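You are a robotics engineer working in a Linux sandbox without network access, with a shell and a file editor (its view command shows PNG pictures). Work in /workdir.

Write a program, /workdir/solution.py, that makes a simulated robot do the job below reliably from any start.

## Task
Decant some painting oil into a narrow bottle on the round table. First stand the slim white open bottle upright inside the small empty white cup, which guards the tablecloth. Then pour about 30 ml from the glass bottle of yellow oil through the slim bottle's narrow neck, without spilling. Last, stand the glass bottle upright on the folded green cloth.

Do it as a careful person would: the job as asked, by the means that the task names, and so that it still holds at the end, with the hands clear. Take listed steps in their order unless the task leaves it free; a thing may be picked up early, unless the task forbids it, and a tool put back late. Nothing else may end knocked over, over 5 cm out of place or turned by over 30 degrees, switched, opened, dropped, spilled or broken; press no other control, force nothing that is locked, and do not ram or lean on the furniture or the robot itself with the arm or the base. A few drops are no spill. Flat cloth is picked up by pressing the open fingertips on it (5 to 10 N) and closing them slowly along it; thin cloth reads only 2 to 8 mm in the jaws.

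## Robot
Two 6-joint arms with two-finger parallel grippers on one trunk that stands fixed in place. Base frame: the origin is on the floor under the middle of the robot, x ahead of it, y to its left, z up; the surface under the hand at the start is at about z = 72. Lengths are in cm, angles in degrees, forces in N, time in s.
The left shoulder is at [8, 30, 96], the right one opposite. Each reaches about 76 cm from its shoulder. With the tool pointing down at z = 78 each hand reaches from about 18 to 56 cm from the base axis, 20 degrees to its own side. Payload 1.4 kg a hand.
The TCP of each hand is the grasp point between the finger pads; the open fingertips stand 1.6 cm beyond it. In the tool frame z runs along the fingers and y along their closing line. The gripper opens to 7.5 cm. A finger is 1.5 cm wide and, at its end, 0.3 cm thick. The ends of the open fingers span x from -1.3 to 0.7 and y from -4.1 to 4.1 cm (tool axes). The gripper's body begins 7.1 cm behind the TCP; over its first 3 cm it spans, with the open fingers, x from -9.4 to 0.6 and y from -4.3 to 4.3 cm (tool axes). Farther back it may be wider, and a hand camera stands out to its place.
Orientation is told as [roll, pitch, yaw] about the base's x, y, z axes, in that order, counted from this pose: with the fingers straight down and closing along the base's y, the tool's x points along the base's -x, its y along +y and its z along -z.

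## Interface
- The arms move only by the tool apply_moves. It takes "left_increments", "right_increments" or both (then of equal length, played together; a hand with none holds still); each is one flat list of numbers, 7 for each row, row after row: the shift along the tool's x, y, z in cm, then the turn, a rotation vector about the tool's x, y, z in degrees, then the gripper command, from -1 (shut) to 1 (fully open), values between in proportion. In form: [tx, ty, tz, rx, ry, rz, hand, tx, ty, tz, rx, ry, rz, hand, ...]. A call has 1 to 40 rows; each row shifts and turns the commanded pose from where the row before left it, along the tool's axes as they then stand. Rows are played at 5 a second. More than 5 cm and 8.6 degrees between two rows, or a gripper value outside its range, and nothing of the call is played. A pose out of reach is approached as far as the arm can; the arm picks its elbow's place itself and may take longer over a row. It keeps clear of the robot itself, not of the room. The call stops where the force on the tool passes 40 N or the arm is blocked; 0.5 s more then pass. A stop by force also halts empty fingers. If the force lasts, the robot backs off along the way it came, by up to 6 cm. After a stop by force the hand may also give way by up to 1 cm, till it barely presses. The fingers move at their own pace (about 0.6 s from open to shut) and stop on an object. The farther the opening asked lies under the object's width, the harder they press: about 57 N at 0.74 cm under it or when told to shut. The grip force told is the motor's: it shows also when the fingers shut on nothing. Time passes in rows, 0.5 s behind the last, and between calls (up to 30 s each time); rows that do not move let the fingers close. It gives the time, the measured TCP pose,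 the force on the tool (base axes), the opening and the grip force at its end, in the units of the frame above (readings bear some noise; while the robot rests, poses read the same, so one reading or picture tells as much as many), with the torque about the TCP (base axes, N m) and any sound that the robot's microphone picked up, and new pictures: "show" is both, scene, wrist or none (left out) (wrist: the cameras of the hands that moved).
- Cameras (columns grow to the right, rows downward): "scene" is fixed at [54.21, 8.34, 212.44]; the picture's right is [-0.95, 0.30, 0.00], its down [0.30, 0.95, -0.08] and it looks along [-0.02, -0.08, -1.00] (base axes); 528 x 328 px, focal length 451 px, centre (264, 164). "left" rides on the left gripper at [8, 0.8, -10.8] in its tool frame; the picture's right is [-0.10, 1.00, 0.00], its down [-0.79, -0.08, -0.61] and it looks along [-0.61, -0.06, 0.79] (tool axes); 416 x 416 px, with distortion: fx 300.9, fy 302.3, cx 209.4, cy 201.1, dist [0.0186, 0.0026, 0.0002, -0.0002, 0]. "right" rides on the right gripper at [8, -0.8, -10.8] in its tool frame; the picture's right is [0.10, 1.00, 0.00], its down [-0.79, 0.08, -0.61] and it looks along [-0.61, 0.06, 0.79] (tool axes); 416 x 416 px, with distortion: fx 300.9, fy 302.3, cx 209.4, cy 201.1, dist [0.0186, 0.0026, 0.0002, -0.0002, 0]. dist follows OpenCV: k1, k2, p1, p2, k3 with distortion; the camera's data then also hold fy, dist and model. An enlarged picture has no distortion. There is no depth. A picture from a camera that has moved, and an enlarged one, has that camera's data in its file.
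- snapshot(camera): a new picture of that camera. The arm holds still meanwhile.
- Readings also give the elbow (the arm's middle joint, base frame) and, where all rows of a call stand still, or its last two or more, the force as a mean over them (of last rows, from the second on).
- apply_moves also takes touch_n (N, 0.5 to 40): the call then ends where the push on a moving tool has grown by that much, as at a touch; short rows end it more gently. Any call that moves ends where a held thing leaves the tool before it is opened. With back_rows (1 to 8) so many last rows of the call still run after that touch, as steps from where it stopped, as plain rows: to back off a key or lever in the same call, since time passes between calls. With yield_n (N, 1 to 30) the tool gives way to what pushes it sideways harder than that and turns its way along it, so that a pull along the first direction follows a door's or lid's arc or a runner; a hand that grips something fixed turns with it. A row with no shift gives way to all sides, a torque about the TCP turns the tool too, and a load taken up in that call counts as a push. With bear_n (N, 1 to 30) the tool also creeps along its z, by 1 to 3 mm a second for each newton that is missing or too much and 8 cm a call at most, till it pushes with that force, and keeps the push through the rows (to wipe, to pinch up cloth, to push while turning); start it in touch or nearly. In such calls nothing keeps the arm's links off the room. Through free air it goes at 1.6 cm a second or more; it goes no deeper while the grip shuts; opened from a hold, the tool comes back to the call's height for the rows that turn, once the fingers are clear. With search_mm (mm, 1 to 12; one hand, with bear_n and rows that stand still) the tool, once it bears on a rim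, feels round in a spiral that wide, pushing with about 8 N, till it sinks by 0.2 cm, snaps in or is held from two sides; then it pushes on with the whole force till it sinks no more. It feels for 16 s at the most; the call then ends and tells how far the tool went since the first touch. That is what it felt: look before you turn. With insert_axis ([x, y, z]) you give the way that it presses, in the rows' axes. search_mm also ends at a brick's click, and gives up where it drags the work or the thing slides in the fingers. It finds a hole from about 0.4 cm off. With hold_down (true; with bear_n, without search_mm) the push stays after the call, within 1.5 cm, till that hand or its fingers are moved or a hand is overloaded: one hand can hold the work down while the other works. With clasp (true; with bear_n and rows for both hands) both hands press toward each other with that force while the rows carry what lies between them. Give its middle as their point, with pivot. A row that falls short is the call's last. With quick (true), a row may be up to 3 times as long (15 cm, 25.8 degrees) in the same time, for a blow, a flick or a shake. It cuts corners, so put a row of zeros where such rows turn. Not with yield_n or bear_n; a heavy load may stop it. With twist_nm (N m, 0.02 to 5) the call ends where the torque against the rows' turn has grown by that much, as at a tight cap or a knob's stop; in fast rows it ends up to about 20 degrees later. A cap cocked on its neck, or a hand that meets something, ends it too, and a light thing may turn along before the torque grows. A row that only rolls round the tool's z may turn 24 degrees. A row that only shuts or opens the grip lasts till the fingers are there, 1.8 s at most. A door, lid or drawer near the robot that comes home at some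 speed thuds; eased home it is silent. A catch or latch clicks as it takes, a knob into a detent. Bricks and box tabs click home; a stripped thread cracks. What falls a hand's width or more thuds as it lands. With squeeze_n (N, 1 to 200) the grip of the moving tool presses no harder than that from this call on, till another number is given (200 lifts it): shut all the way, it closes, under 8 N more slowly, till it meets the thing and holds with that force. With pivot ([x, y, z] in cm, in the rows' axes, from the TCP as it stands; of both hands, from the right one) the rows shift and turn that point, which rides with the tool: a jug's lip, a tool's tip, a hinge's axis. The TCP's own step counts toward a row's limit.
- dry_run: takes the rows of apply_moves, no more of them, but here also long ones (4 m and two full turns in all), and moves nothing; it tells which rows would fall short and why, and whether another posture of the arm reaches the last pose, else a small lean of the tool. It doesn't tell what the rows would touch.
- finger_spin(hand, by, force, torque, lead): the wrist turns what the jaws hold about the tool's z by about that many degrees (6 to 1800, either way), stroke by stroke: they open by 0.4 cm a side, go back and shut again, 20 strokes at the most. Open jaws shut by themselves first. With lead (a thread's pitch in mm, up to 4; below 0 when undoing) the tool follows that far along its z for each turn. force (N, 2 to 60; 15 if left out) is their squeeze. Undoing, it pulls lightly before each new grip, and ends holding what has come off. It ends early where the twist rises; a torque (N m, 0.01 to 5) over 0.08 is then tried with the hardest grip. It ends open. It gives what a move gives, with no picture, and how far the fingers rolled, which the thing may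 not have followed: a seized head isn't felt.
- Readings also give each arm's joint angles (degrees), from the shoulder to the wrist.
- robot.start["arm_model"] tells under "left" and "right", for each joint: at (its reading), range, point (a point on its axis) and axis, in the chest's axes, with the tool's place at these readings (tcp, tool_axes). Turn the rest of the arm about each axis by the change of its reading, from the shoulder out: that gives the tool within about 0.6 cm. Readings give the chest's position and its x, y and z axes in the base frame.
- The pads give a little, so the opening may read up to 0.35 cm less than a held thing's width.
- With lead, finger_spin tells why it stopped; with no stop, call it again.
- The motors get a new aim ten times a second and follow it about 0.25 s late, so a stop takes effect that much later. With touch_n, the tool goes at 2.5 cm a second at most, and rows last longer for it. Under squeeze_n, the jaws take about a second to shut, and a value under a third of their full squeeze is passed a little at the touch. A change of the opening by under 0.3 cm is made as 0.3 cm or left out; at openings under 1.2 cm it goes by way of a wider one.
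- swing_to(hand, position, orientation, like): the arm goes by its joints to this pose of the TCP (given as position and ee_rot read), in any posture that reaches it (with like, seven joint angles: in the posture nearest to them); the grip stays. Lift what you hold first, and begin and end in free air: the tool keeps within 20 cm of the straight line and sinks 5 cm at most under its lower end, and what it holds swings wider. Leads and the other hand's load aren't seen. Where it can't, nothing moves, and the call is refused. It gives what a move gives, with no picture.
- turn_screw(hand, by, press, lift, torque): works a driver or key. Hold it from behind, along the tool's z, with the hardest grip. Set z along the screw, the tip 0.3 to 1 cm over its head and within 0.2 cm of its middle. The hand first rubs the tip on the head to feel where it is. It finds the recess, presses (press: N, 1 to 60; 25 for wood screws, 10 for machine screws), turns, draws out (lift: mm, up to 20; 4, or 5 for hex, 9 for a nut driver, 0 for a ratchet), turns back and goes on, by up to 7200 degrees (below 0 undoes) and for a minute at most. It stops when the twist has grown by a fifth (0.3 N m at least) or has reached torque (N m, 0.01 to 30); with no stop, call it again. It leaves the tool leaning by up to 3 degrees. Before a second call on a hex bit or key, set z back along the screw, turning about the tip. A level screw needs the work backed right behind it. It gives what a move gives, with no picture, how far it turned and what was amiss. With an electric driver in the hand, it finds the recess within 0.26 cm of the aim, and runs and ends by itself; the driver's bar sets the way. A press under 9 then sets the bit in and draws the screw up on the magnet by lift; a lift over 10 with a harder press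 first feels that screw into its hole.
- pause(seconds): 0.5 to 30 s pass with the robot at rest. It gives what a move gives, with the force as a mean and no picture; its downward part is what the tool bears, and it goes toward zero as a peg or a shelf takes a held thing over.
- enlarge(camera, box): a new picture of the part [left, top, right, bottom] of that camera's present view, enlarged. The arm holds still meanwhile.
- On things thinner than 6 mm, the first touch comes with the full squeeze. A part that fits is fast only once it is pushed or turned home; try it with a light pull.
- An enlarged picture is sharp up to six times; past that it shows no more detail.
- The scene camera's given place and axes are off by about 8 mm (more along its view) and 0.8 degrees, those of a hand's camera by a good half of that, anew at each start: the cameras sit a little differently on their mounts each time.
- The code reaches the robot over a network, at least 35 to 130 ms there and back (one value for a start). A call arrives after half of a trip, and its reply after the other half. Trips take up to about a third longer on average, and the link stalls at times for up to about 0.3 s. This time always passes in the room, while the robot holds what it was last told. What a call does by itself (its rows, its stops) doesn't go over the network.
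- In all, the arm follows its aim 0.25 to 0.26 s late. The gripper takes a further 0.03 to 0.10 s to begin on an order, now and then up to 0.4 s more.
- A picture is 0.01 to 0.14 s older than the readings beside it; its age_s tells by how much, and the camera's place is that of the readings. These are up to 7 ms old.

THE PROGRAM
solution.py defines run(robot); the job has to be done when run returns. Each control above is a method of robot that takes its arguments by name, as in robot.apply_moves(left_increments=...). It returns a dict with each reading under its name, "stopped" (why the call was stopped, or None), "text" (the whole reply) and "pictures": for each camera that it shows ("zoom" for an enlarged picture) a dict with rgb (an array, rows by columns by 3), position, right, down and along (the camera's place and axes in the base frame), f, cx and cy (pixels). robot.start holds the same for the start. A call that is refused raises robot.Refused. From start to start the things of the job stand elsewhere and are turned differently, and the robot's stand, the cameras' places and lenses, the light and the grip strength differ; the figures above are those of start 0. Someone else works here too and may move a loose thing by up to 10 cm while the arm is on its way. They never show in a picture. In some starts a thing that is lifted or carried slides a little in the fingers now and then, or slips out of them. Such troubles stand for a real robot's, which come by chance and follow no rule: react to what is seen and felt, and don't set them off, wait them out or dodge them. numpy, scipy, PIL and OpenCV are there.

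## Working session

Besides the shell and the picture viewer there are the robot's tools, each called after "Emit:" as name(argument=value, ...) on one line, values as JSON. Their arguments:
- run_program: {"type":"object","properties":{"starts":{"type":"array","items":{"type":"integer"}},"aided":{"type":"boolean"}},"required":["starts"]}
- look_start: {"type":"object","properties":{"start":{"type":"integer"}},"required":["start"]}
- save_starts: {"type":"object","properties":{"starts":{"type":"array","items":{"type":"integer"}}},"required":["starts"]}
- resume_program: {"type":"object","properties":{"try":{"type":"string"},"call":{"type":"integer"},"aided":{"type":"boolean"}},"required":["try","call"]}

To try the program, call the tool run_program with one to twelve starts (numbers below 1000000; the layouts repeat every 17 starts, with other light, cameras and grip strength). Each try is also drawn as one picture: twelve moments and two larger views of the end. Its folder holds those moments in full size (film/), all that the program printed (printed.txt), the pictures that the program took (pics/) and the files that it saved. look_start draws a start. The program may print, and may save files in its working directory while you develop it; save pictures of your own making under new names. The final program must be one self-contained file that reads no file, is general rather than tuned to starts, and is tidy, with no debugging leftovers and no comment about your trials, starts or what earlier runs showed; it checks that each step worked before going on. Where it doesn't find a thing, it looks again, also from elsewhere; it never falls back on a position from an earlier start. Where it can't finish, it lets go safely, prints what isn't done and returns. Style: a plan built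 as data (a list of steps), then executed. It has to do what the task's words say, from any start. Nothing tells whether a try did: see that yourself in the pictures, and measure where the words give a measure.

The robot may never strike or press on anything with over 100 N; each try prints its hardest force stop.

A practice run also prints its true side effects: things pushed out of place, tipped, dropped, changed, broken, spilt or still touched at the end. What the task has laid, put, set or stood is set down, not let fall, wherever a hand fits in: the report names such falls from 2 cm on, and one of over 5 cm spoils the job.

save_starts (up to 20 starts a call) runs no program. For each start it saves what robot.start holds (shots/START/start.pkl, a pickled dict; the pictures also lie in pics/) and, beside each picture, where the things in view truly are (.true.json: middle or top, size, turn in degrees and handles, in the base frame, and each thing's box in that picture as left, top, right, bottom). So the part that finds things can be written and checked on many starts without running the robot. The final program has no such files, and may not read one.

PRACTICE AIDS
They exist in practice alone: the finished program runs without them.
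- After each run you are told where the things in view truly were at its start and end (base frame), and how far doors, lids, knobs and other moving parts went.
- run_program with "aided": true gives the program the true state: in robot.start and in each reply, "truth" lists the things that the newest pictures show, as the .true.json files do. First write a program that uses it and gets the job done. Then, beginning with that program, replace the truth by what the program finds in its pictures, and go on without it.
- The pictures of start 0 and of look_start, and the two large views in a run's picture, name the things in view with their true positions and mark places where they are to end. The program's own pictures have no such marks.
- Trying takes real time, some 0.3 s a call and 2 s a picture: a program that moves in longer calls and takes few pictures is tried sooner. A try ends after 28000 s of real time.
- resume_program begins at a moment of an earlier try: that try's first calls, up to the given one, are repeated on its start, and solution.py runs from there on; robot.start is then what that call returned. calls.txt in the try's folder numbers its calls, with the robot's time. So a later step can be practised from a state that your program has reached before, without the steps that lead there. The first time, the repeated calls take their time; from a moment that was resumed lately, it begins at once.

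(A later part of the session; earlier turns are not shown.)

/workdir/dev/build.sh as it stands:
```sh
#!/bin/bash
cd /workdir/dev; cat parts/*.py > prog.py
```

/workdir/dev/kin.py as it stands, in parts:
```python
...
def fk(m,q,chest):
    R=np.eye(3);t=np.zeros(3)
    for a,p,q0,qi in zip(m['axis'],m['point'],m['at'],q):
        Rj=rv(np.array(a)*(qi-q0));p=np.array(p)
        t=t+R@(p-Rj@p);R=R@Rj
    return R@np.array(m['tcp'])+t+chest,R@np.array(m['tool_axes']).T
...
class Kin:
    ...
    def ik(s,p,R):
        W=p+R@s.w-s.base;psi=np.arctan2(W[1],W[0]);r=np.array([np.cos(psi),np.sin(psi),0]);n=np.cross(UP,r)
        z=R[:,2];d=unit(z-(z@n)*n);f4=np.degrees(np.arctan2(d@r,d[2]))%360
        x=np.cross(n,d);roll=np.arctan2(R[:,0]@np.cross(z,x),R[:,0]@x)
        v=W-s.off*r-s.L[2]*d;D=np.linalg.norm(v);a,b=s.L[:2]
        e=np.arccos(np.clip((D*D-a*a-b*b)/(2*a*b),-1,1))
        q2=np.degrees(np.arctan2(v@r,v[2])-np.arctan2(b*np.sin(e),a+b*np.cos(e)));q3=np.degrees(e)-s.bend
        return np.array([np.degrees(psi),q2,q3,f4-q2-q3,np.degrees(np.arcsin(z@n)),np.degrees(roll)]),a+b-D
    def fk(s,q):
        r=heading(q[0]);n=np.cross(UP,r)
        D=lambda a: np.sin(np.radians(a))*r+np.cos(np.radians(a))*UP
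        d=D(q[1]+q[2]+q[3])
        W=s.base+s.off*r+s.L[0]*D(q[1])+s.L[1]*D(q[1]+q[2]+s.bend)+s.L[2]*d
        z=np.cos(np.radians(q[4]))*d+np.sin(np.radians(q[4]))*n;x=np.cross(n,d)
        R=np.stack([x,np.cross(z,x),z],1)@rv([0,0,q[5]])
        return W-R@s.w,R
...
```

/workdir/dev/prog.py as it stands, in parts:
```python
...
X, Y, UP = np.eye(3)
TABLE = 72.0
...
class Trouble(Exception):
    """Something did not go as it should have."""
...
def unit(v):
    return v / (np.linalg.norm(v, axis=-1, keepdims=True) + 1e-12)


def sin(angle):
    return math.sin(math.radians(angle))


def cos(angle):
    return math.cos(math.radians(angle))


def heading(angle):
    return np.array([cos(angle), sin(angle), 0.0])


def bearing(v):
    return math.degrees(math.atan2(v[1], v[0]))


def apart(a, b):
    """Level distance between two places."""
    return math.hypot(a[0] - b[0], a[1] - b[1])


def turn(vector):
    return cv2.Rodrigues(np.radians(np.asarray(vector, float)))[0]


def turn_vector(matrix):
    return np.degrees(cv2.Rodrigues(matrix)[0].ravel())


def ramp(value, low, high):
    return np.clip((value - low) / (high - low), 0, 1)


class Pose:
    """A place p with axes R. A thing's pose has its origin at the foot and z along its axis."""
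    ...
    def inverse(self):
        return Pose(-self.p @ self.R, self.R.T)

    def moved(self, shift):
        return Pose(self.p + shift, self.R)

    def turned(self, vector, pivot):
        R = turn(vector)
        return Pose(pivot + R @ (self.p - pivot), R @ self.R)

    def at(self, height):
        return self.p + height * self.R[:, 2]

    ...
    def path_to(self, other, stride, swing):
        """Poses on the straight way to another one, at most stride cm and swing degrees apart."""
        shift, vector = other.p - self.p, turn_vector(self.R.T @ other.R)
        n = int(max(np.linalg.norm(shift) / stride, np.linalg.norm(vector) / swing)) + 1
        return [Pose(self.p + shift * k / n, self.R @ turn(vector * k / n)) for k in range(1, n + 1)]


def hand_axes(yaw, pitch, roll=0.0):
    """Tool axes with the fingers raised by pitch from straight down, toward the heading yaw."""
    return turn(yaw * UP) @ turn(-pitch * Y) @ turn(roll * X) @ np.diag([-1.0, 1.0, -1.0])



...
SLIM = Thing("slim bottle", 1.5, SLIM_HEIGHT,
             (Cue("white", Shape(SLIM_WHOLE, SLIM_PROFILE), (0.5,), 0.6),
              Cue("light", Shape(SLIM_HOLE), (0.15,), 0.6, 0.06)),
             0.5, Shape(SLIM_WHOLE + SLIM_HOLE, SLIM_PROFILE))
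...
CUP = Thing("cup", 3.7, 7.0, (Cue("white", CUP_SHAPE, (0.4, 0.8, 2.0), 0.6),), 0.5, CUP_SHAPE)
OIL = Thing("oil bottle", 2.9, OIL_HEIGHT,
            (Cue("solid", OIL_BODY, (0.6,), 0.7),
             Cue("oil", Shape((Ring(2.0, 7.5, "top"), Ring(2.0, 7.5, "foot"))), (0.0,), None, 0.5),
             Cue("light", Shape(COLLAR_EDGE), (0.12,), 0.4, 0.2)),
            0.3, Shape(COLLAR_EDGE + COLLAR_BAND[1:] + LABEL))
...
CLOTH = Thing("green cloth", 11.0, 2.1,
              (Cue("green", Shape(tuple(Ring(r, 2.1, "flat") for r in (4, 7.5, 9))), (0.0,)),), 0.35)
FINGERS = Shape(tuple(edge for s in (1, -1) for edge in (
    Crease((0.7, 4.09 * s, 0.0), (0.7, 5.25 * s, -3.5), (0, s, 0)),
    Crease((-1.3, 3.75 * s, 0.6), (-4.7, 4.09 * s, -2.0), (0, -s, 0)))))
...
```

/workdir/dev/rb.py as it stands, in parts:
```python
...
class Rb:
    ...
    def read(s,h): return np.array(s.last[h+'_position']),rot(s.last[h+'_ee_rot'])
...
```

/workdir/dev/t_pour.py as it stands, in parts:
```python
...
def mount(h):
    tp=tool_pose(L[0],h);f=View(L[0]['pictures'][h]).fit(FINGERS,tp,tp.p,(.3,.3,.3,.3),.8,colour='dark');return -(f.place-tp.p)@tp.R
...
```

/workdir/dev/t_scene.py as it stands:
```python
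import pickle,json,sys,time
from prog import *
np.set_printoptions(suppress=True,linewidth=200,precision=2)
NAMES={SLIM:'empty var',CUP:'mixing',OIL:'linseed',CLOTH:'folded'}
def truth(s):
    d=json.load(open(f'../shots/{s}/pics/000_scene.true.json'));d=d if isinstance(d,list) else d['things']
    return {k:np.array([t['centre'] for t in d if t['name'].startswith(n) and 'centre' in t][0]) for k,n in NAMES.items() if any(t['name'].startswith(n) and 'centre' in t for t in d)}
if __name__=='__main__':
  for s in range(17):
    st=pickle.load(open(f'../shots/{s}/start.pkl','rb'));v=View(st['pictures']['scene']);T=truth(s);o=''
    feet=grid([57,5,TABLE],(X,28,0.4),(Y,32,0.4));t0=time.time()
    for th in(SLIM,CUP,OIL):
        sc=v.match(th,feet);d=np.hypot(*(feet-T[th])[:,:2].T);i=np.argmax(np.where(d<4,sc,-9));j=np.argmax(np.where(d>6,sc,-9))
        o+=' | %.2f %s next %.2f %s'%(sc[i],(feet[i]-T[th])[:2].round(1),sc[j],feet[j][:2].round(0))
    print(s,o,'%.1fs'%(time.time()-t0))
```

View /workdir/dev/m.png

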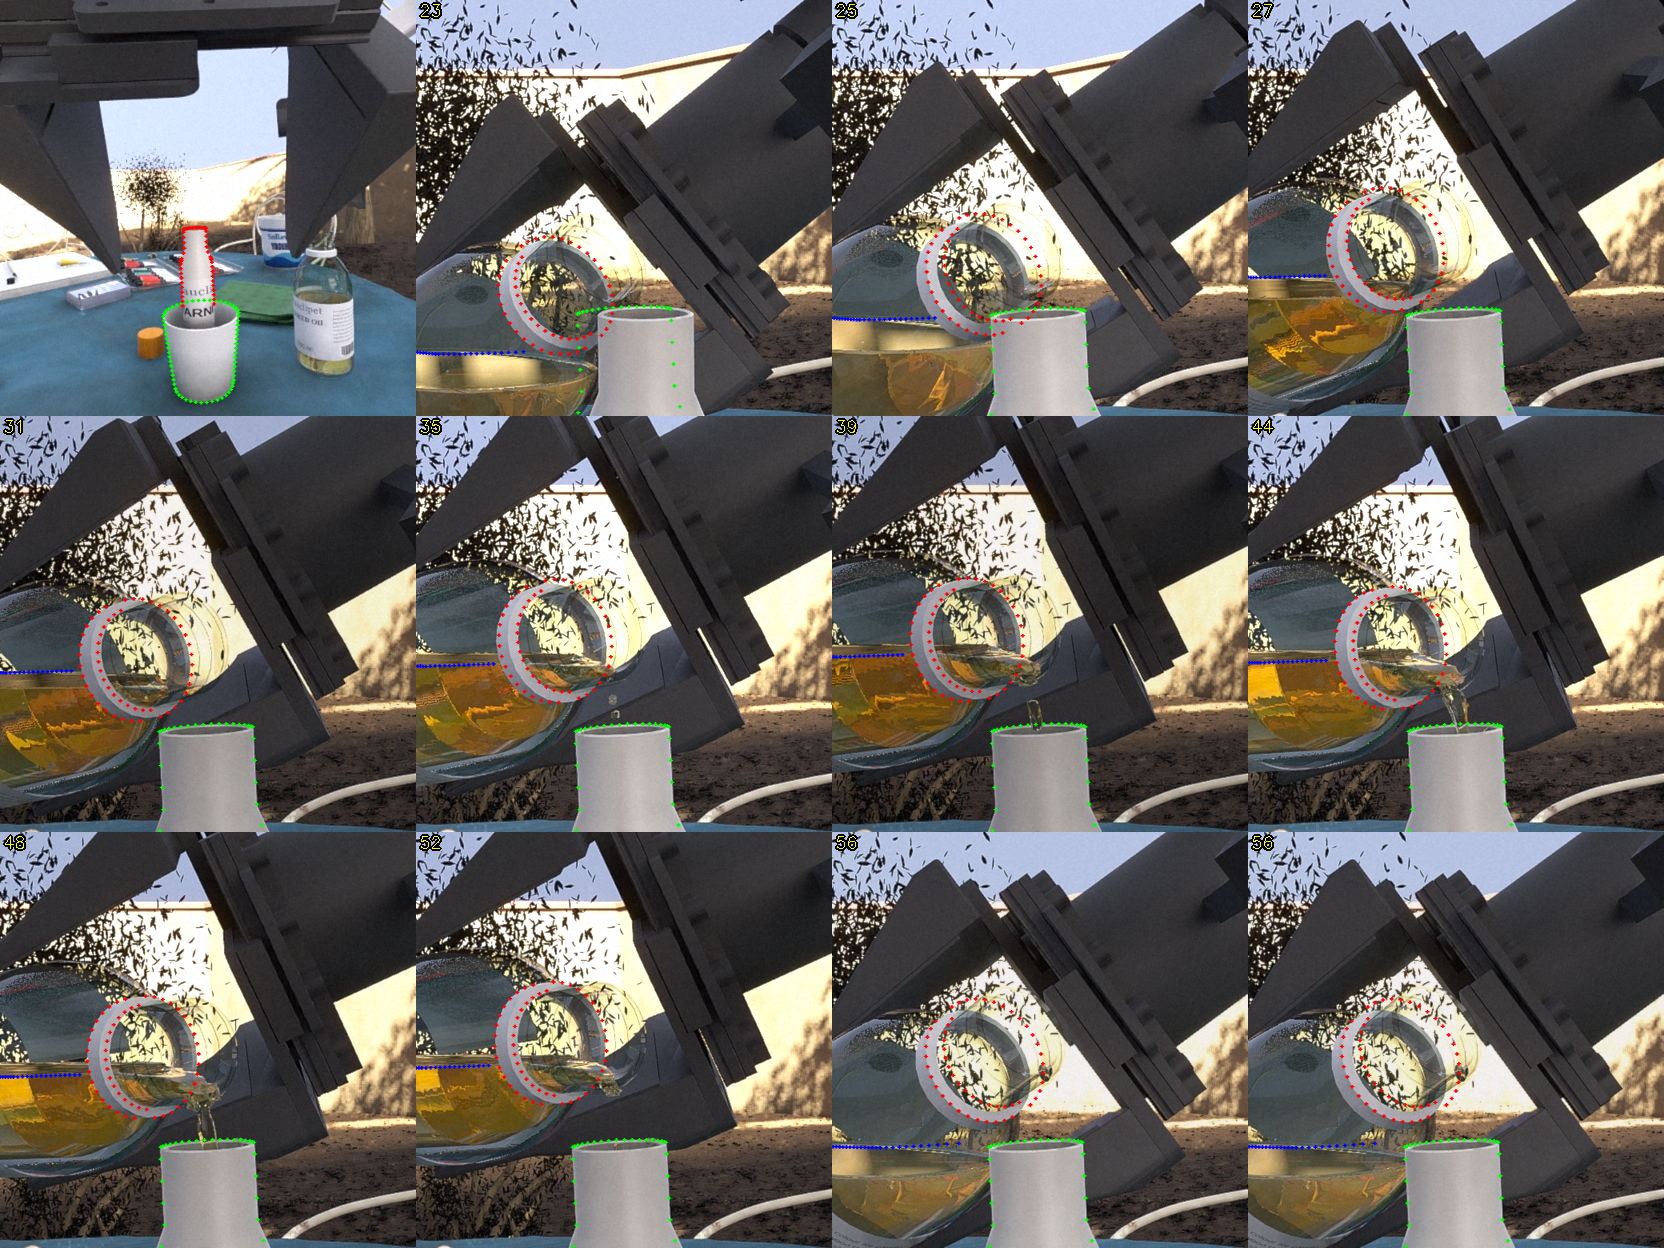

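```bash
cd /workdir/dev; cat > parts/c_vision.py <<'EOF'


# ---------------------------------------------------------------- pictures

class Sighting(NamedTuple):
    """seen is the pose as the camera has it; place is the foot's position with the camera's lean
    taken out; quality is the share of the outline that lies on edges."""
    seen: Pose
    place: np.ndarray
    quality: float


class View:
    """A picture with its camera and the colour maps that things are told by."""

    def __init__(self, picture, correction=Pose()):
        self.eye = correction @ np.array(picture["position"], float)
        self.axes = np.array([picture["right"], picture["down"], picture["along"]], float) @ correction.R.T
        self.focal = np.array([picture["f"], picture.get("fy", picture["f"])])
        self.centre = np.array([picture["cx"], picture["cy"]]) - 0.5
        self.bulge = picture.get("dist", (0.0,))[0]
        rgb = cv2.GaussianBlur(np.asarray(picture["rgb"], np.float32), (0, 0), 0.7) + 6
        r, g, b = cv2.split(rgb)
        self.size = np.array(r.shape[::-1])
        low, high = np.minimum(np.minimum(r, g), b), np.maximum(np.maximum(r, g), b)
        cyan = (g + b - 2 * r) / (g + b + 2 * r)
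        tablecloth = (cyan > 0.17) & (b > g)
        tint, shade = ((np.median(cyan[tablecloth]), np.median(r[tablecloth])) if tablecloth.mean() > 0.02
                       else (0.3, 60.0))
        solid = 1 - ramp(cyan / tint, 0.4, 0.7)
        white = ramp(low / shade, 1.05, 1.55) * ramp(low / high, 0.55, 0.7) * solid
        light = np.sqrt(low / 255)
        rough = ndimage.gaussian_gradient_magnitude(light, 1.0)
        self.maps = {
            "light": light,
            "dark": 1 - np.sqrt(high / 255),
            "solid": solid,
            "white": white,
            "plain": ramp(low / high, 0.65, 0.8) * ramp(low, 60, 90) * (1 - ramp(rough, 0.004, 0.02)),
            "oil": ramp((g - b) / (g + b), -0.06, 0.02) * (1 - white) * solid,
            "amber": (r - b) / (r + b + 20),
            "green": ramp((g - np.maximum(r, b)) / g, 0.1, 0.22),
        }

    def project(self, points):
        local = (points - self.eye) @ self.axes.T
        xy = local[..., :2] / np.maximum(local[..., 2:], 0.1)
        return self.centre + self.focal * xy * (1 + self.bulge * np.sum(xy * xy, -1, keepdims=True))

    def sample(self, image, points):
        """The image's values at these places; nan outside the picture."""
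        uv = self.project(points)
        return ndimage.map_coordinates(image, [uv[..., 1], uv[..., 0]], order=1, cval=np.nan)

    def match(self, thing, feet, R=np.eye(3)):
        """How well (0 to 1) the thing would explain the picture with its foot at each of these places."""
        cell = np.linalg.norm(self.eye - feet.mean(0)) / 25
        eyes, index = np.unique(np.round((self.eye - feet) @ R / cell), axis=0, return_inverse=True)
        scores = np.ones(len(feet))
        for cue in thing.cues:
            live = scores >= 0.3 * scores.max()
            outline = tuple(cue.shape.outline(cell * eyes))
            points, normals, length = (part[:, outline[2].any(0)][index[live]] for part in outline)
            points, normals = feet[live, None] + points @ R.T, normals @ R.T
            value = np.mean([self.sample(self.maps[cue.colour], points - d * normals) for d in cue.depths], 0)
            if cue.beyond is not None:
                value -= self.sample(self.maps[cue.colour], points + cue.beyond * normals)
            whole, shown = length.sum(1), np.sum(length * np.isfinite(value), 1)
            mean = np.nansum(length * value, 1) / np.maximum(shown, 0.7 * whole + 1e-6)
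            scores[live] *= np.where(whole > 0, np.clip(mean / cue.full, 0.1, 1), 1)
            scores[~live] = 0
        return scores

    def locate(self, thing, expected, pivot, spread, *axes):
        """Search for a thing on a grid around its expected pose, then measure it."""
        shifts = grid(np.zeros(3), *axes)
        scores = self.match(thing, expected.p + shifts, expected.R)
        reach = 1.5 * max(step for _, _, step in axes)
        sighting = self.fit(thing.shape, expected, pivot, spread, reach, shifts[scores.argmax()])
        if scores.max() < 0.5 * thing.enough or sighting.quality < 0.45:
            raise Trouble(f"the {thing.name} is not where it was expected")
        return sighting

    def fit(self, shape, expected, pivot, spread, reach, shift=0.0, colour="light"):
        """Pull an outline onto the picture's edges. The pose may shift from the expected one
        and lean about pivot; spread holds the likely size of each (x, y, z, lean)."""
        axis = np.concatenate([np.zeros(3), expected.R[:, 2]])
        prior = np.diag(np.array([*spread, spread[3], spread[3]], float) ** -2) + 1e4 * np.outer(axis, axis)
        state = np.concatenate([np.zeros(3) + shift, np.zeros(3)])
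        pixel = np.linalg.norm(expected.at(10) - self.eye) / self.focal[0]
        fine = max(0.06, 1.5 * pixel)
        for span in np.geomspace(max(reach, 2 * fine), 2 * fine, 6):
            pose = expected.moved(state[:3]).turned(state[3:], pivot)
            points, normals, length = (a[0] for a in shape.outline((pose.inverse() @ self.eye)[None]))
            points, normals = pose @ points, normals @ pose.R.T
            image = cv2.GaussianBlur(self.maps[colour], (0, 0), max(0.5, span / pixel / 10))
            gaps, strength = self._nearest_edges(image, points, normals, span)
            shown = np.sum(length * np.isfinite(gaps))
            gaps = np.nan_to_num(gaps)
            slopes = np.hstack([normals, np.radians(np.cross(points - pivot, normals))])
            change = np.zeros(6)
            for _ in range(6):
                agree = 1 / (1 + ((gaps - slopes @ change) / (0.3 * span)) ** 2) ** 2
                weighted = slopes.T * length * strength * agree / (0.5 * fine) ** 2
                change = np.linalg.solve(weighted @ slopes + prior, weighted @ gaps - prior @ state)
            state += change
        close = np.abs(gaps - slopes @ change) < fine
        quality = np.sum(length * strength * close) / max(shown, 0.4 * length.sum(), 1e-6)
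        return Sighting(expected.moved(state[:3]).turned(state[3:], pivot), expected.p + state[:3], quality)

    def _nearest_edges(self, image, points, normals, span):
        """Along each normal: how far off the image falls most steeply, and how clearly (0 to 1)."""
        steps = np.linspace(-1.25, 1.25, 31) * span
        values = self.sample(image, points[:, None] + steps[:, None] * normals[:, None])
        fall = np.nan_to_num(values[:, :-4] - values[:, 4:])
        fall = np.maximum(fall, -0.35 * fall)
        steps, rows = steps[2:-2], np.arange(len(points))
        peak = (fall[:, 1:-1] >= fall[:, :-2]) & (fall[:, 1:-1] > fall[:, 2:])
        merit = peak * np.sqrt(fall[:, 1:-1]) * np.exp(-0.5 * (steps[1:-1] / (0.8 * span)) ** 2)
        k = merit.argmax(1) + 1
        before, top, after = fall[rows, k - 1], fall[rows, k], fall[rows, k + 1]
        nudge = np.clip(0.5 * (after - before) / (2 * top - before - after + 1e-9), -0.5, 0.5)
        gaps = np.where(np.isfinite(values).all(1), steps[k] + nudge * (steps[1] - steps[0]), np.nan)
        return gaps, ramp(top, 0.008, 0.04) * (merit.max(1) > 0) * np.isfinite(gaps)


def grid(centre, *axes):
    """Places around centre; each axis is (direction, half width, step)."""
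    places = np.array(centre, float)[None]
    for direction, half, step in axes:
        n = round(half / step)
        places = (places[:, None] + np.arange(-n, n + 1)[:, None] * step * direction).reshape(-1, 3)
    return places


def box(half, half_up, step):
    """The axes of a grid that lies square to the table."""
    return (X, half, step), (Y, half, step), (UP, half_up, step)
EOF
cat > parts/d_arm.py <<'EOF'


# ---------------------------------------------------------------- the arms

OPEN, SHUT = 1.0, -1.0
CAMERA_SLANT = 37.7     # the hand camera looks this far across the fingers' direction


def hand_spheres(half_opening):
    """Rows of x, y, z and radius in the tool frame that cover the gripper and its camera."""
    finger = ((-0.3, 0.2, 1, 0.9), (-1.2, 0.6, -1.3, 1.4), (-0.8, 1.3, -4.5, 1.7), (-4, 1, -3.5, 1.6),
              (-8.2, 1.4, -6, 1.7), (-4.5, 1.4, -6, 1.7), (-0.8, 1.4, -6, 1.7))
    return np.array([(x, s * (half_opening + y), z, r) for x, y, z, r in finger for s in (1, -1)]
                    + [(x, y, -8, 1.7) for x, y in product((-0.9, -4.5, -8), (-2.9, 0, 2.9))]
                    + [(-4.9, 0, -11, 3.1), (-4.9, 0, -14.5, 3.1), (1, 0, -12.5, 1), (4.5, 0, -12.5, 1),
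                       (9.2, 0, -12.4, 2)])


class Arm:
    """An arm with its hand camera. Its moves allow for the joints' give and friction."""

    LOW = np.array([-140, -88, 2, -88, -88, -118.0])
    HIGH = np.array([140, 118, 175, 88, 88, 118.0])
    STIFFNESS = np.array([80, 80, 80, 10, 10, 10.0])                # N m per radian
    FRICTION = np.array([0.17, 0.65, 0.42, 0.43, 0.23, 0.22])       # as the lag that it causes
    FRICTION_PER_KG = np.array([0.45, 1.4, 0.2, 0.9, 0.25, 0.1])

    def __init__(self, robot, side):
        self.robot, self.side = robot, side
        model, chest = robot.start["arm_model"][side], robot.start["chest position"]
        points, last_axis = np.add(model["point"], chest), np.array(model["axis"][6])
        wrist = points[6] + last_axis * ((points[5] - points[6]) @ last_axis)
        links = np.array([points[3] - points[1], points[4] - points[3], wrist - points[4]])
        self.base = np.array([points[0, 0], points[0, 1], points[1, 2]])
        self.offset = apart(points[0], points[1])
        self.lengths = np.linalg.norm(links, axis=1)
        self.crook = 90 - elevation(links[1]) - model["at"][1] - model["at"][3]
        self.wrist = np.array(model["tool_axes"]) @ (wrist - chest - model["tcp"])
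        self.bend = Pose()                  # from the tool as read to the tool as its camera finds it
        self.trim = np.zeros((2, 6))        # learnt corrections for joints that turn back, and forth
        self.grip, self.held, self.grasp, self.mass = OPEN, None, None, 0.0
        self._read(robot.start)
        self.command, self.aim = self.reading, self.joints(self.reading)
        picture = robot.start["pictures"][side]
        fingers = View(picture).fit(FINGERS, self.pose, self.pose.p, (0.3,) * 4, 0.8, colour="dark")
        self.mount = Pose((self.pose.p - fingers.place) @ self.pose.R * (fingers.quality > 0.7))
        self.lens = self.mount @ (self.pose.inverse() @ np.array(picture["position"]))

    @property
    def pose(self):
        return self.reading @ self.bend

    @property
    def load(self):
        """The pose of what the hand holds."""
        return self.pose @ self.grasp

    def chain(self, q):
        """The places of the shoulder, the elbow and the two wrist joints, and the tool's pose as read."""
        out = heading(q[0])
        across = np.array([-out[1], out[0], 0.0])
        slopes = np.radians(np.cumsum(q[1:4]) + [0, self.crook, 0])[:, None]
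        links = np.sin(slopes) * out + np.cos(slopes) * UP
        points = np.cumsum([self.base + self.offset * out, *(self.lengths[:, None] * links)], 0)
        x = np.cos(slopes[2]) * out - np.sin(slopes[2]) * UP
        R = np.stack([x, across, links[2]], 1) @ turn(-q[4] * X) @ turn(q[5] * UP)
        return points, Pose(points[3] - R @ self.wrist, R)

    def pose_at(self, q):
        return self.chain(q)[1] @ self.bend

    def joints(self, pose):
        """The joint angles for a pose; for one out of reach, the elbow's falls below its range."""
        pose = pose @ self.bend.inverse()
        wrist = pose @ self.wrist - self.base
        out = heading(bearing(wrist))
        x, y, z = np.array([out, [-out[1], out[0], 0.0], UP]) @ pose.R
        slope = math.degrees(math.atan2(x[2], z[2])) % 360
        upper, fore, hand = self.lengths
        far, high = wrist @ out - self.offset - hand * sin(slope), wrist[2] - hand * cos(slope)
        fold = math.degrees(math.acos(np.clip((far ** 2 + high ** 2 - upper ** 2 - fore ** 2) / (2 * upper * fore), -1, 1)))
        shoulder = math.degrees(math.atan2(far, high) - math.atan2(fore * sin(fold), upper + fore * cos(fold)))
        elbow = fold - self.crook if fold > 0 else -20
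        return np.array([bearing(wrist), shoulder, elbow, slope - shoulder - elbow,
                         math.degrees(math.asin(np.clip(y[2], -1, 1))), math.degrees(math.atan2(y[0], y[1]))])

    def slack(self, q):
        """How far, as an angle, the joints are from their limits and the elbow from straight."""
        return min((q - self.LOW).min(), (self.HIGH - q).min(), 0.5 * (q[2] + self.crook - 12))

    def spheres(self, q):
        """Rows of x, y, z and radius that cover the arm and what it holds."""
        points, pose = self.chain(q)
        pose = pose @ self.bend
        hand = hand_spheres(self.opening / 2)
        limbs = [points[i] + (points[i + 1] - points[i]) * k / 4 for i in (0, 1) for k in range(1, 5)] + [points[3]]
        rows = [np.column_stack([pose @ hand[:, :3], hand[:, 3]]), [(*p, 4.0) for p in limbs]]
        if self.held:
            r, load = self.held.radius, pose @ self.grasp
            rows.append([(*load.at(h), r) for h in np.linspace(r / 2, self.held.height - r, 7)])
        return np.vstack(rows)

    def aiming(self, eye, target, dip):
        """The pose that puts the camera at eye, with the target dip degrees below its axis."""
        R = hand_axes(bearing(target - eye), elevation(target - eye) + dip + 90 - CAMERA_SLANT)
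        return Pose(eye - R @ self.lens, R)

    def view(self, frame=None):
        """A new picture from the hand's camera, or of a part of it enlarged."""
        if frame is None:
            picture = self.robot.snapshot(camera=self.side)["pictures"][self.side]
        else:
            picture = self.robot.enlarge(camera=self.side, box=frame)["pictures"]["zoom"]
        return View(picture, self.pose @ self.mount @ self.reading.inverse())

    def level_by(self, upright):
        """Take the lean that the camera finds in an upright thing to be the hand's own."""
        self.bend = Pose(R=self.reading.R.T @ upright.R.T @ self.pose.R)

    def line(self, goal, stride=1.2, swing=3.0, learn=True):
        path = [self.joints(pose) for pose in self.pose_at(self.aim).path_to(goal, stride, swing)]
        if min(map(self.slack, path)) < -4:
            raise Trouble(f"the {self.side} hand's way is out of reach")
        self.follow(path, learn)

    def follow(self, path, learn=True):
        """Pass through these joint angles, leading each joint by what sag and friction take from it."""
        last, way, commands = self.joints(self.pose), np.zeros(6), []
        for q in path:
            moving = np.abs(q - last) > 0.05
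            way, last = np.where(moving, np.sign(q - last), way), np.where(moving, q, last)
            commands.append(self._lead(q, way))
        self.aim = path[-1]
        self._play(commands + [commands[-1], self._lead(self.aim, 0 * way)])
        if learn:
            miss = np.clip(self.aim - self.joints(self.pose), -1, 1) * (way != 0)
            self.trim = np.clip(self.trim + miss * np.where([way < 0, way > 0], 0.6, 0.3), -1.5, 1.5)

    def close_on(self, thing, pose, squeeze, mass):
        self.grip = SHUT
        self._play([self.command] * 7, squeeze_n=squeeze)
        if abs(self.opening - 2 * thing.radius) > 0.5:
            self.release()
            raise Trouble(f"the fingers missed the {thing.name}")
        self.held, self.mass = thing, mass
        self.hold_at(pose)

    def hold_at(self, pose):
        """Note where the held thing is, its x axis turned toward the hand."""
        grasp = self.pose.inverse() @ pose
        axis = unit(grasp.R[:, 2] * [1, 0, 1])
        toward = unit(axis * axis[2] - UP)
        self.grasp = Pose(grasp.at(10) - 10 * axis, np.stack([toward, np.cross(axis, toward), axis], 1))

    def lower(self, drop):
        """Go down by about drop, and on in small steps until the held thing rests on something."""
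        start = self.pose_at(self.aim)
        self.line(start.moved((1.2 - drop) * UP))
        for beyond in np.arange(-0.8, 4.0, 0.4):
            self.line(start.moved(-(drop + beyond) * UP), 0.2, learn=False)
            if self.pose.p[2] - self.pose_at(self.aim).p[2] > 0.6:
                self.mass = 0.0
                self.follow([self.joints(self.pose)] * 3, learn=False)
                return
        raise Trouble(f"the {self.held.name} did not come to rest")

    def release(self):
        self.grip, self.held, self.mass = OPEN, None, 0.0
        self._play([self.command] * 5)

    def _lead(self, q, way):
        q = q + np.select([way < 0, way > 0], self.trim, self.trim.mean(0))
        q = q + way * (self.FRICTION + self.mass * self.FRICTION_PER_KG)
        if self.mass:
            centre = self.bend @ self.grasp.at(0.4 * self.held.height)
            rise = np.array([(self.chain(q + d)[1] @ centre - self.chain(q - d)[1] @ centre)[2] for d in np.eye(6) / 2])
            q = q + np.degrees(9.81 * self.mass * np.degrees(rise) / 100 / self.STIFFNESS)
        return self.chain(np.clip(q, self.LOW + 0.3, self.HIGH - 0.3))[1]

    def _play(self, commands, **options):
        rows = []
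        for command in commands:
            for pose in self.command.path_to(command, 4.8, 8.3):
                step, self.command = self.command.inverse() @ pose, pose
                rows.append([*step.p, *turn_vector(step.R), self.grip])
        for first in range(0, len(rows), 40):
            increments = [float(value) for row in rows[first:first + 40] for value in row]
            reply = self.robot.apply_moves(**{f"{self.side}_increments": increments}, show="none", **options)
            self._read(reply)
            lost = self.held and self.opening < self.held.radius * 0.7
            if reply["stopped"] or lost or "out of reach" in reply["text"]:
                self.command, self.aim = self.reading, self.joints(self.pose)
                raise Trouble(reply["stopped"] or f"the {self.side} hand did not get there")

    def _read(self, reply):
        roll, pitch, yaw = reply[f"{self.side}_ee_rot"]
        self.reading = Pose(reply[f"{self.side}_position"], hand_axes(yaw, -pitch, roll))
        self.opening = reply[f"{self.side}_opening"]
EOF
python - <<'EOF'
s=open('parts/a_geometry.py').read()
s=s.replace('''def apart(a, b):''','''def elevation(v):
    return math.degrees(math.atan2(v[2], math.hypot(v[0], v[1])))


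def apart(a, b):''')
s=s.rstrip('\n')+'\n'
open('parts/a_geometry.py','w').write(s)
EOF
./build.sh; cat > t_arm.py <<'EOF'
import pickle,time
from prog import *
import kin
np.set_printoptions(suppress=True,linewidth=200,precision=3)
class R: start=pickle.load(open('../shots/0/start.pkl','rb'))
for h in('left','right'):
    a=Arm(R,h);k=kin.Kin(R.start,h);print(a.crook,k.bend,a.lens,a.mount.p)
    rng=np.random.default_rng(0);e=0
    for i in range(200):
        q=np.array([0,45,80,0,0,0])+rng.uniform(-1,1,6)*[40,40,50,60,80,110]
        p,Rm=k.fk(q);P=a.pose_at(q)
        if np.abs(k.ik(p,Rm)[0]-q).max()<1e-3: e=max(e,np.abs(P.p-p).max(),np.abs(P.R-Rm).max(),np.abs(a.joints(P)-q).max())
    t0=time.time()
    for i in range(200): a.joints(P)
    t1=time.time()
    for i in range(200): a.spheres(q)
    print(e,(t1-t0)/200,(time.time()-t1)/200)
from t_scene import truth
for s in range(17):
    st=pickle.load(open(f'../shots/{s}/start.pkl','rb'));v=View(st['pictures']['scene']);T=truth(s);o=''
    feet=grid([55,3,TABLE],(X,27,0.45),(Y,38,0.45));t0=time.time()
    for th in(SLIM,CUP,OIL,CLOTH):
        sc=v.match(th,feet);d=np.hypot(*(feet-T[th])[:,:2].T);i=np.argmax(np.where(d<4,sc,-9));j=np.argmax(np.where(d>(6 if th!=CLOTH else 12),sc,-9))
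        o+=' | %.2f %s next %.2f %s'%(sc[i],(feet[i]-T[th])[:2].round(1),sc[j],feet[j][:2].round(0))
    print(s,o,'%.1fs'%(time.time()-t0))
EOF
python t_arm.py
```

```text
-13.76245625252875 -13.76245625252875 [  8.404   0.285 -11.179] [ 0.39  -0.51  -0.303]
2.4158453015843406e-13 0.00011310100555419922 0.00046442508697509767
-13.759081698749497 -13.759081698749497 [  7.613  -0.279 -10.226] [-0.325  0.518  0.607]
2.4513724383723456e-13 0.00011459827423095704 0.0004613983631134033
0  | 0.94 [-0.7  0.3] next 1.00 [54. 10.] | 1.00 [-3.9 -0.2] next 1.00 [51.  6.] | 0.93 [-1.1  0. ] next 0.03 [70. 32.] | 0.69 [-1.   0.2] next 0.29 [45. -2.] 7.2s
1  | 0.81 [ 0.8 -0.1] next 0.48 [35.  0.] | 0.87 [ 0.7 -0.5] next 0.48 [64. 26.] | 1.00 [ 0.4 -0.7] next 0.09 [75. 35.] | 0.72 [ 0.8 -0.8] next 0.32 [ 66. -14.] 8.1s
2  | 0.81 [ 1.2 -0.3] next 0.52 [35. -6.] | 0.86 [ 0.9 -0.5] next 1.00 [ 36. -25.] | 0.98 [ 1.  -0.7] next 0.06 [72. 24.] | 0.74 [ 0.8 -0.9] next 0.32 [ 72. -20.] 6.7s
3  | 0.85 [ 1.2 -0.2] next 0.55 [28. 19.] | 0.88 [ 0.8 -0.2] next 1.00 [28. 17.] | 0.89 [ 0.9 -0.3] next 0.16 [28. 17.] | 0.73 [0.5 0.1] next 0.30 [ 57. -13.] 6.0s
4  | 0.82 [-2.4  0.5] next 0.52 [38. -5.] | 0.81 [-2.8  0.5] next 0.56 [ 43. -34.] | 0.94 [-2.8  0.7] next 0.10 [76. 25.] | 0.66 [-1.8  0.5] next 0.34 [ 50. -14.] 5.0s
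5  | 0.84 [0.7 1.2] next 0.43 [40. -5.] | 0.93 [0.8 0.8] next 0.57 [63. -6.] | 0.87 [1.  0.8] next 0.18 [82. 28.] | 0.71 [0.5 0.9] next 0.31 [ 55. -11.] 5.5s
6  | 0.97 [0.8 0.5] next 1.00 [61.  6.] | 1.00 [ 3.3 -2.2] next 1.00 [64.  4.] | 1.00 [ 0.8 -0.2] next 0.05 [ 44. -35.] | 0.72 [ 1.1 -0. ] next 0.31 [67. -8.] 5.5s
7  | 0.95 [ 1.1 -0.7] next 1.00 [61.  5.] | 1.00 [-0.9 -3.8] next 1.00 [61.  1.] | 0.89 [ 1.  -0.5] next 0.04 [76. 29.] | 0.71 [ 1.6 -0.8] next 0.33 [ 57. -27.] 6.2s
8  | 0.92 [0.1 1.4] next 1.00 [53.  1.] | 0.81 [0.5 1.4] next 1.00 [53. -2.] | 0.72 [0.8 1. ] next 0.07 [75. 26.] | 0.62 [1.  1.5] next 0.34 [ 59. -16.] 6.0s
9  | 0.93 [-1.   0.2] next 0.66 [58. -6.] | 0.80 [-1.   0.3] next 1.00 [ 61. -12.] | 0.97 [-0.8  0.3] next 0.13 [74. 18.] | 0.68 [-0.9  0.6] next 0.29 [ 61. -14.] 6.8s
10  | 0.88 [-1.6 -1.7] next 0.58 [44.  1.] | 0.75 [-1.6 -1.9] next 1.00 [47.  2.] | 0.76 [-1.6 -1.5] next 0.06 [53. 34.] | 0.72 [-1.4 -1.5] next 0.37 [ 53. -28.] 7.1s
11  | 0.88 [-0.7  1.6] next 0.56 [37. -8.] | 0.80 [-0.6  1.8] next 1.00 [ 43. -31.] | 0.94 [-1.   1.6] next 0.05 [ 80. -29.] | 0.68 [-1.1  1.2] next 0.35 [ 57. -10.] 7.0s
12  | 0.91 [ 0.2 -0.4] next 1.00 [55. -9.] | 0.81 [ 0.2 -0.7] next 1.00 [ 55. -10.] | 0.80 [ 0.5 -0.1] next 0.10 [68. 24.] | 0.66 [0.1 0.2] next 0.35 [ 61. -16.] 7.2s
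13  | 0.86 [1.3 1.1] next 0.41 [40. -4.] | 0.86 [0.5 1.2] next 0.57 [61. -3.] | 0.88 [0.6 0.9] next 0.10 [82. 27.] | 0.72 [-0.   1.1] next 0.34 [ 42. -10.] 5.5s
14  | 0.81 [0.5 0.5] next 0.50 [40. -5.] | 0.88 [0.5 0.8] next 0.48 [71.  9.] | 0.90 [0.3 0.5] next 0.13 [82. 27.] | 0.71 [-0.5  0.1] next 0.30 [50. -9.] 6.7s
15  | 0.81 [-0.6  0.9] next 0.48 [37. -2.] | 0.90 [-1.   0.5] next 0.47 [66. 16.] | 0.86 [-0.8  0.4] next 0.13 [74. 30.] | 0.72 [-0.7  0.4] next 0.31 [ 46. -15.] 7.7s
16  | 0.94 [1.5 0.5] next 1.00 [49.  6.] | 0.85 [1.3 0.8] next 1.00 [49.  4.] | 1.00 [1.  0.4] next 0.09 [76. 26.] | 0.70 [1.3 0.8] next 0.33 [ 66. -14.] 8.0s
```

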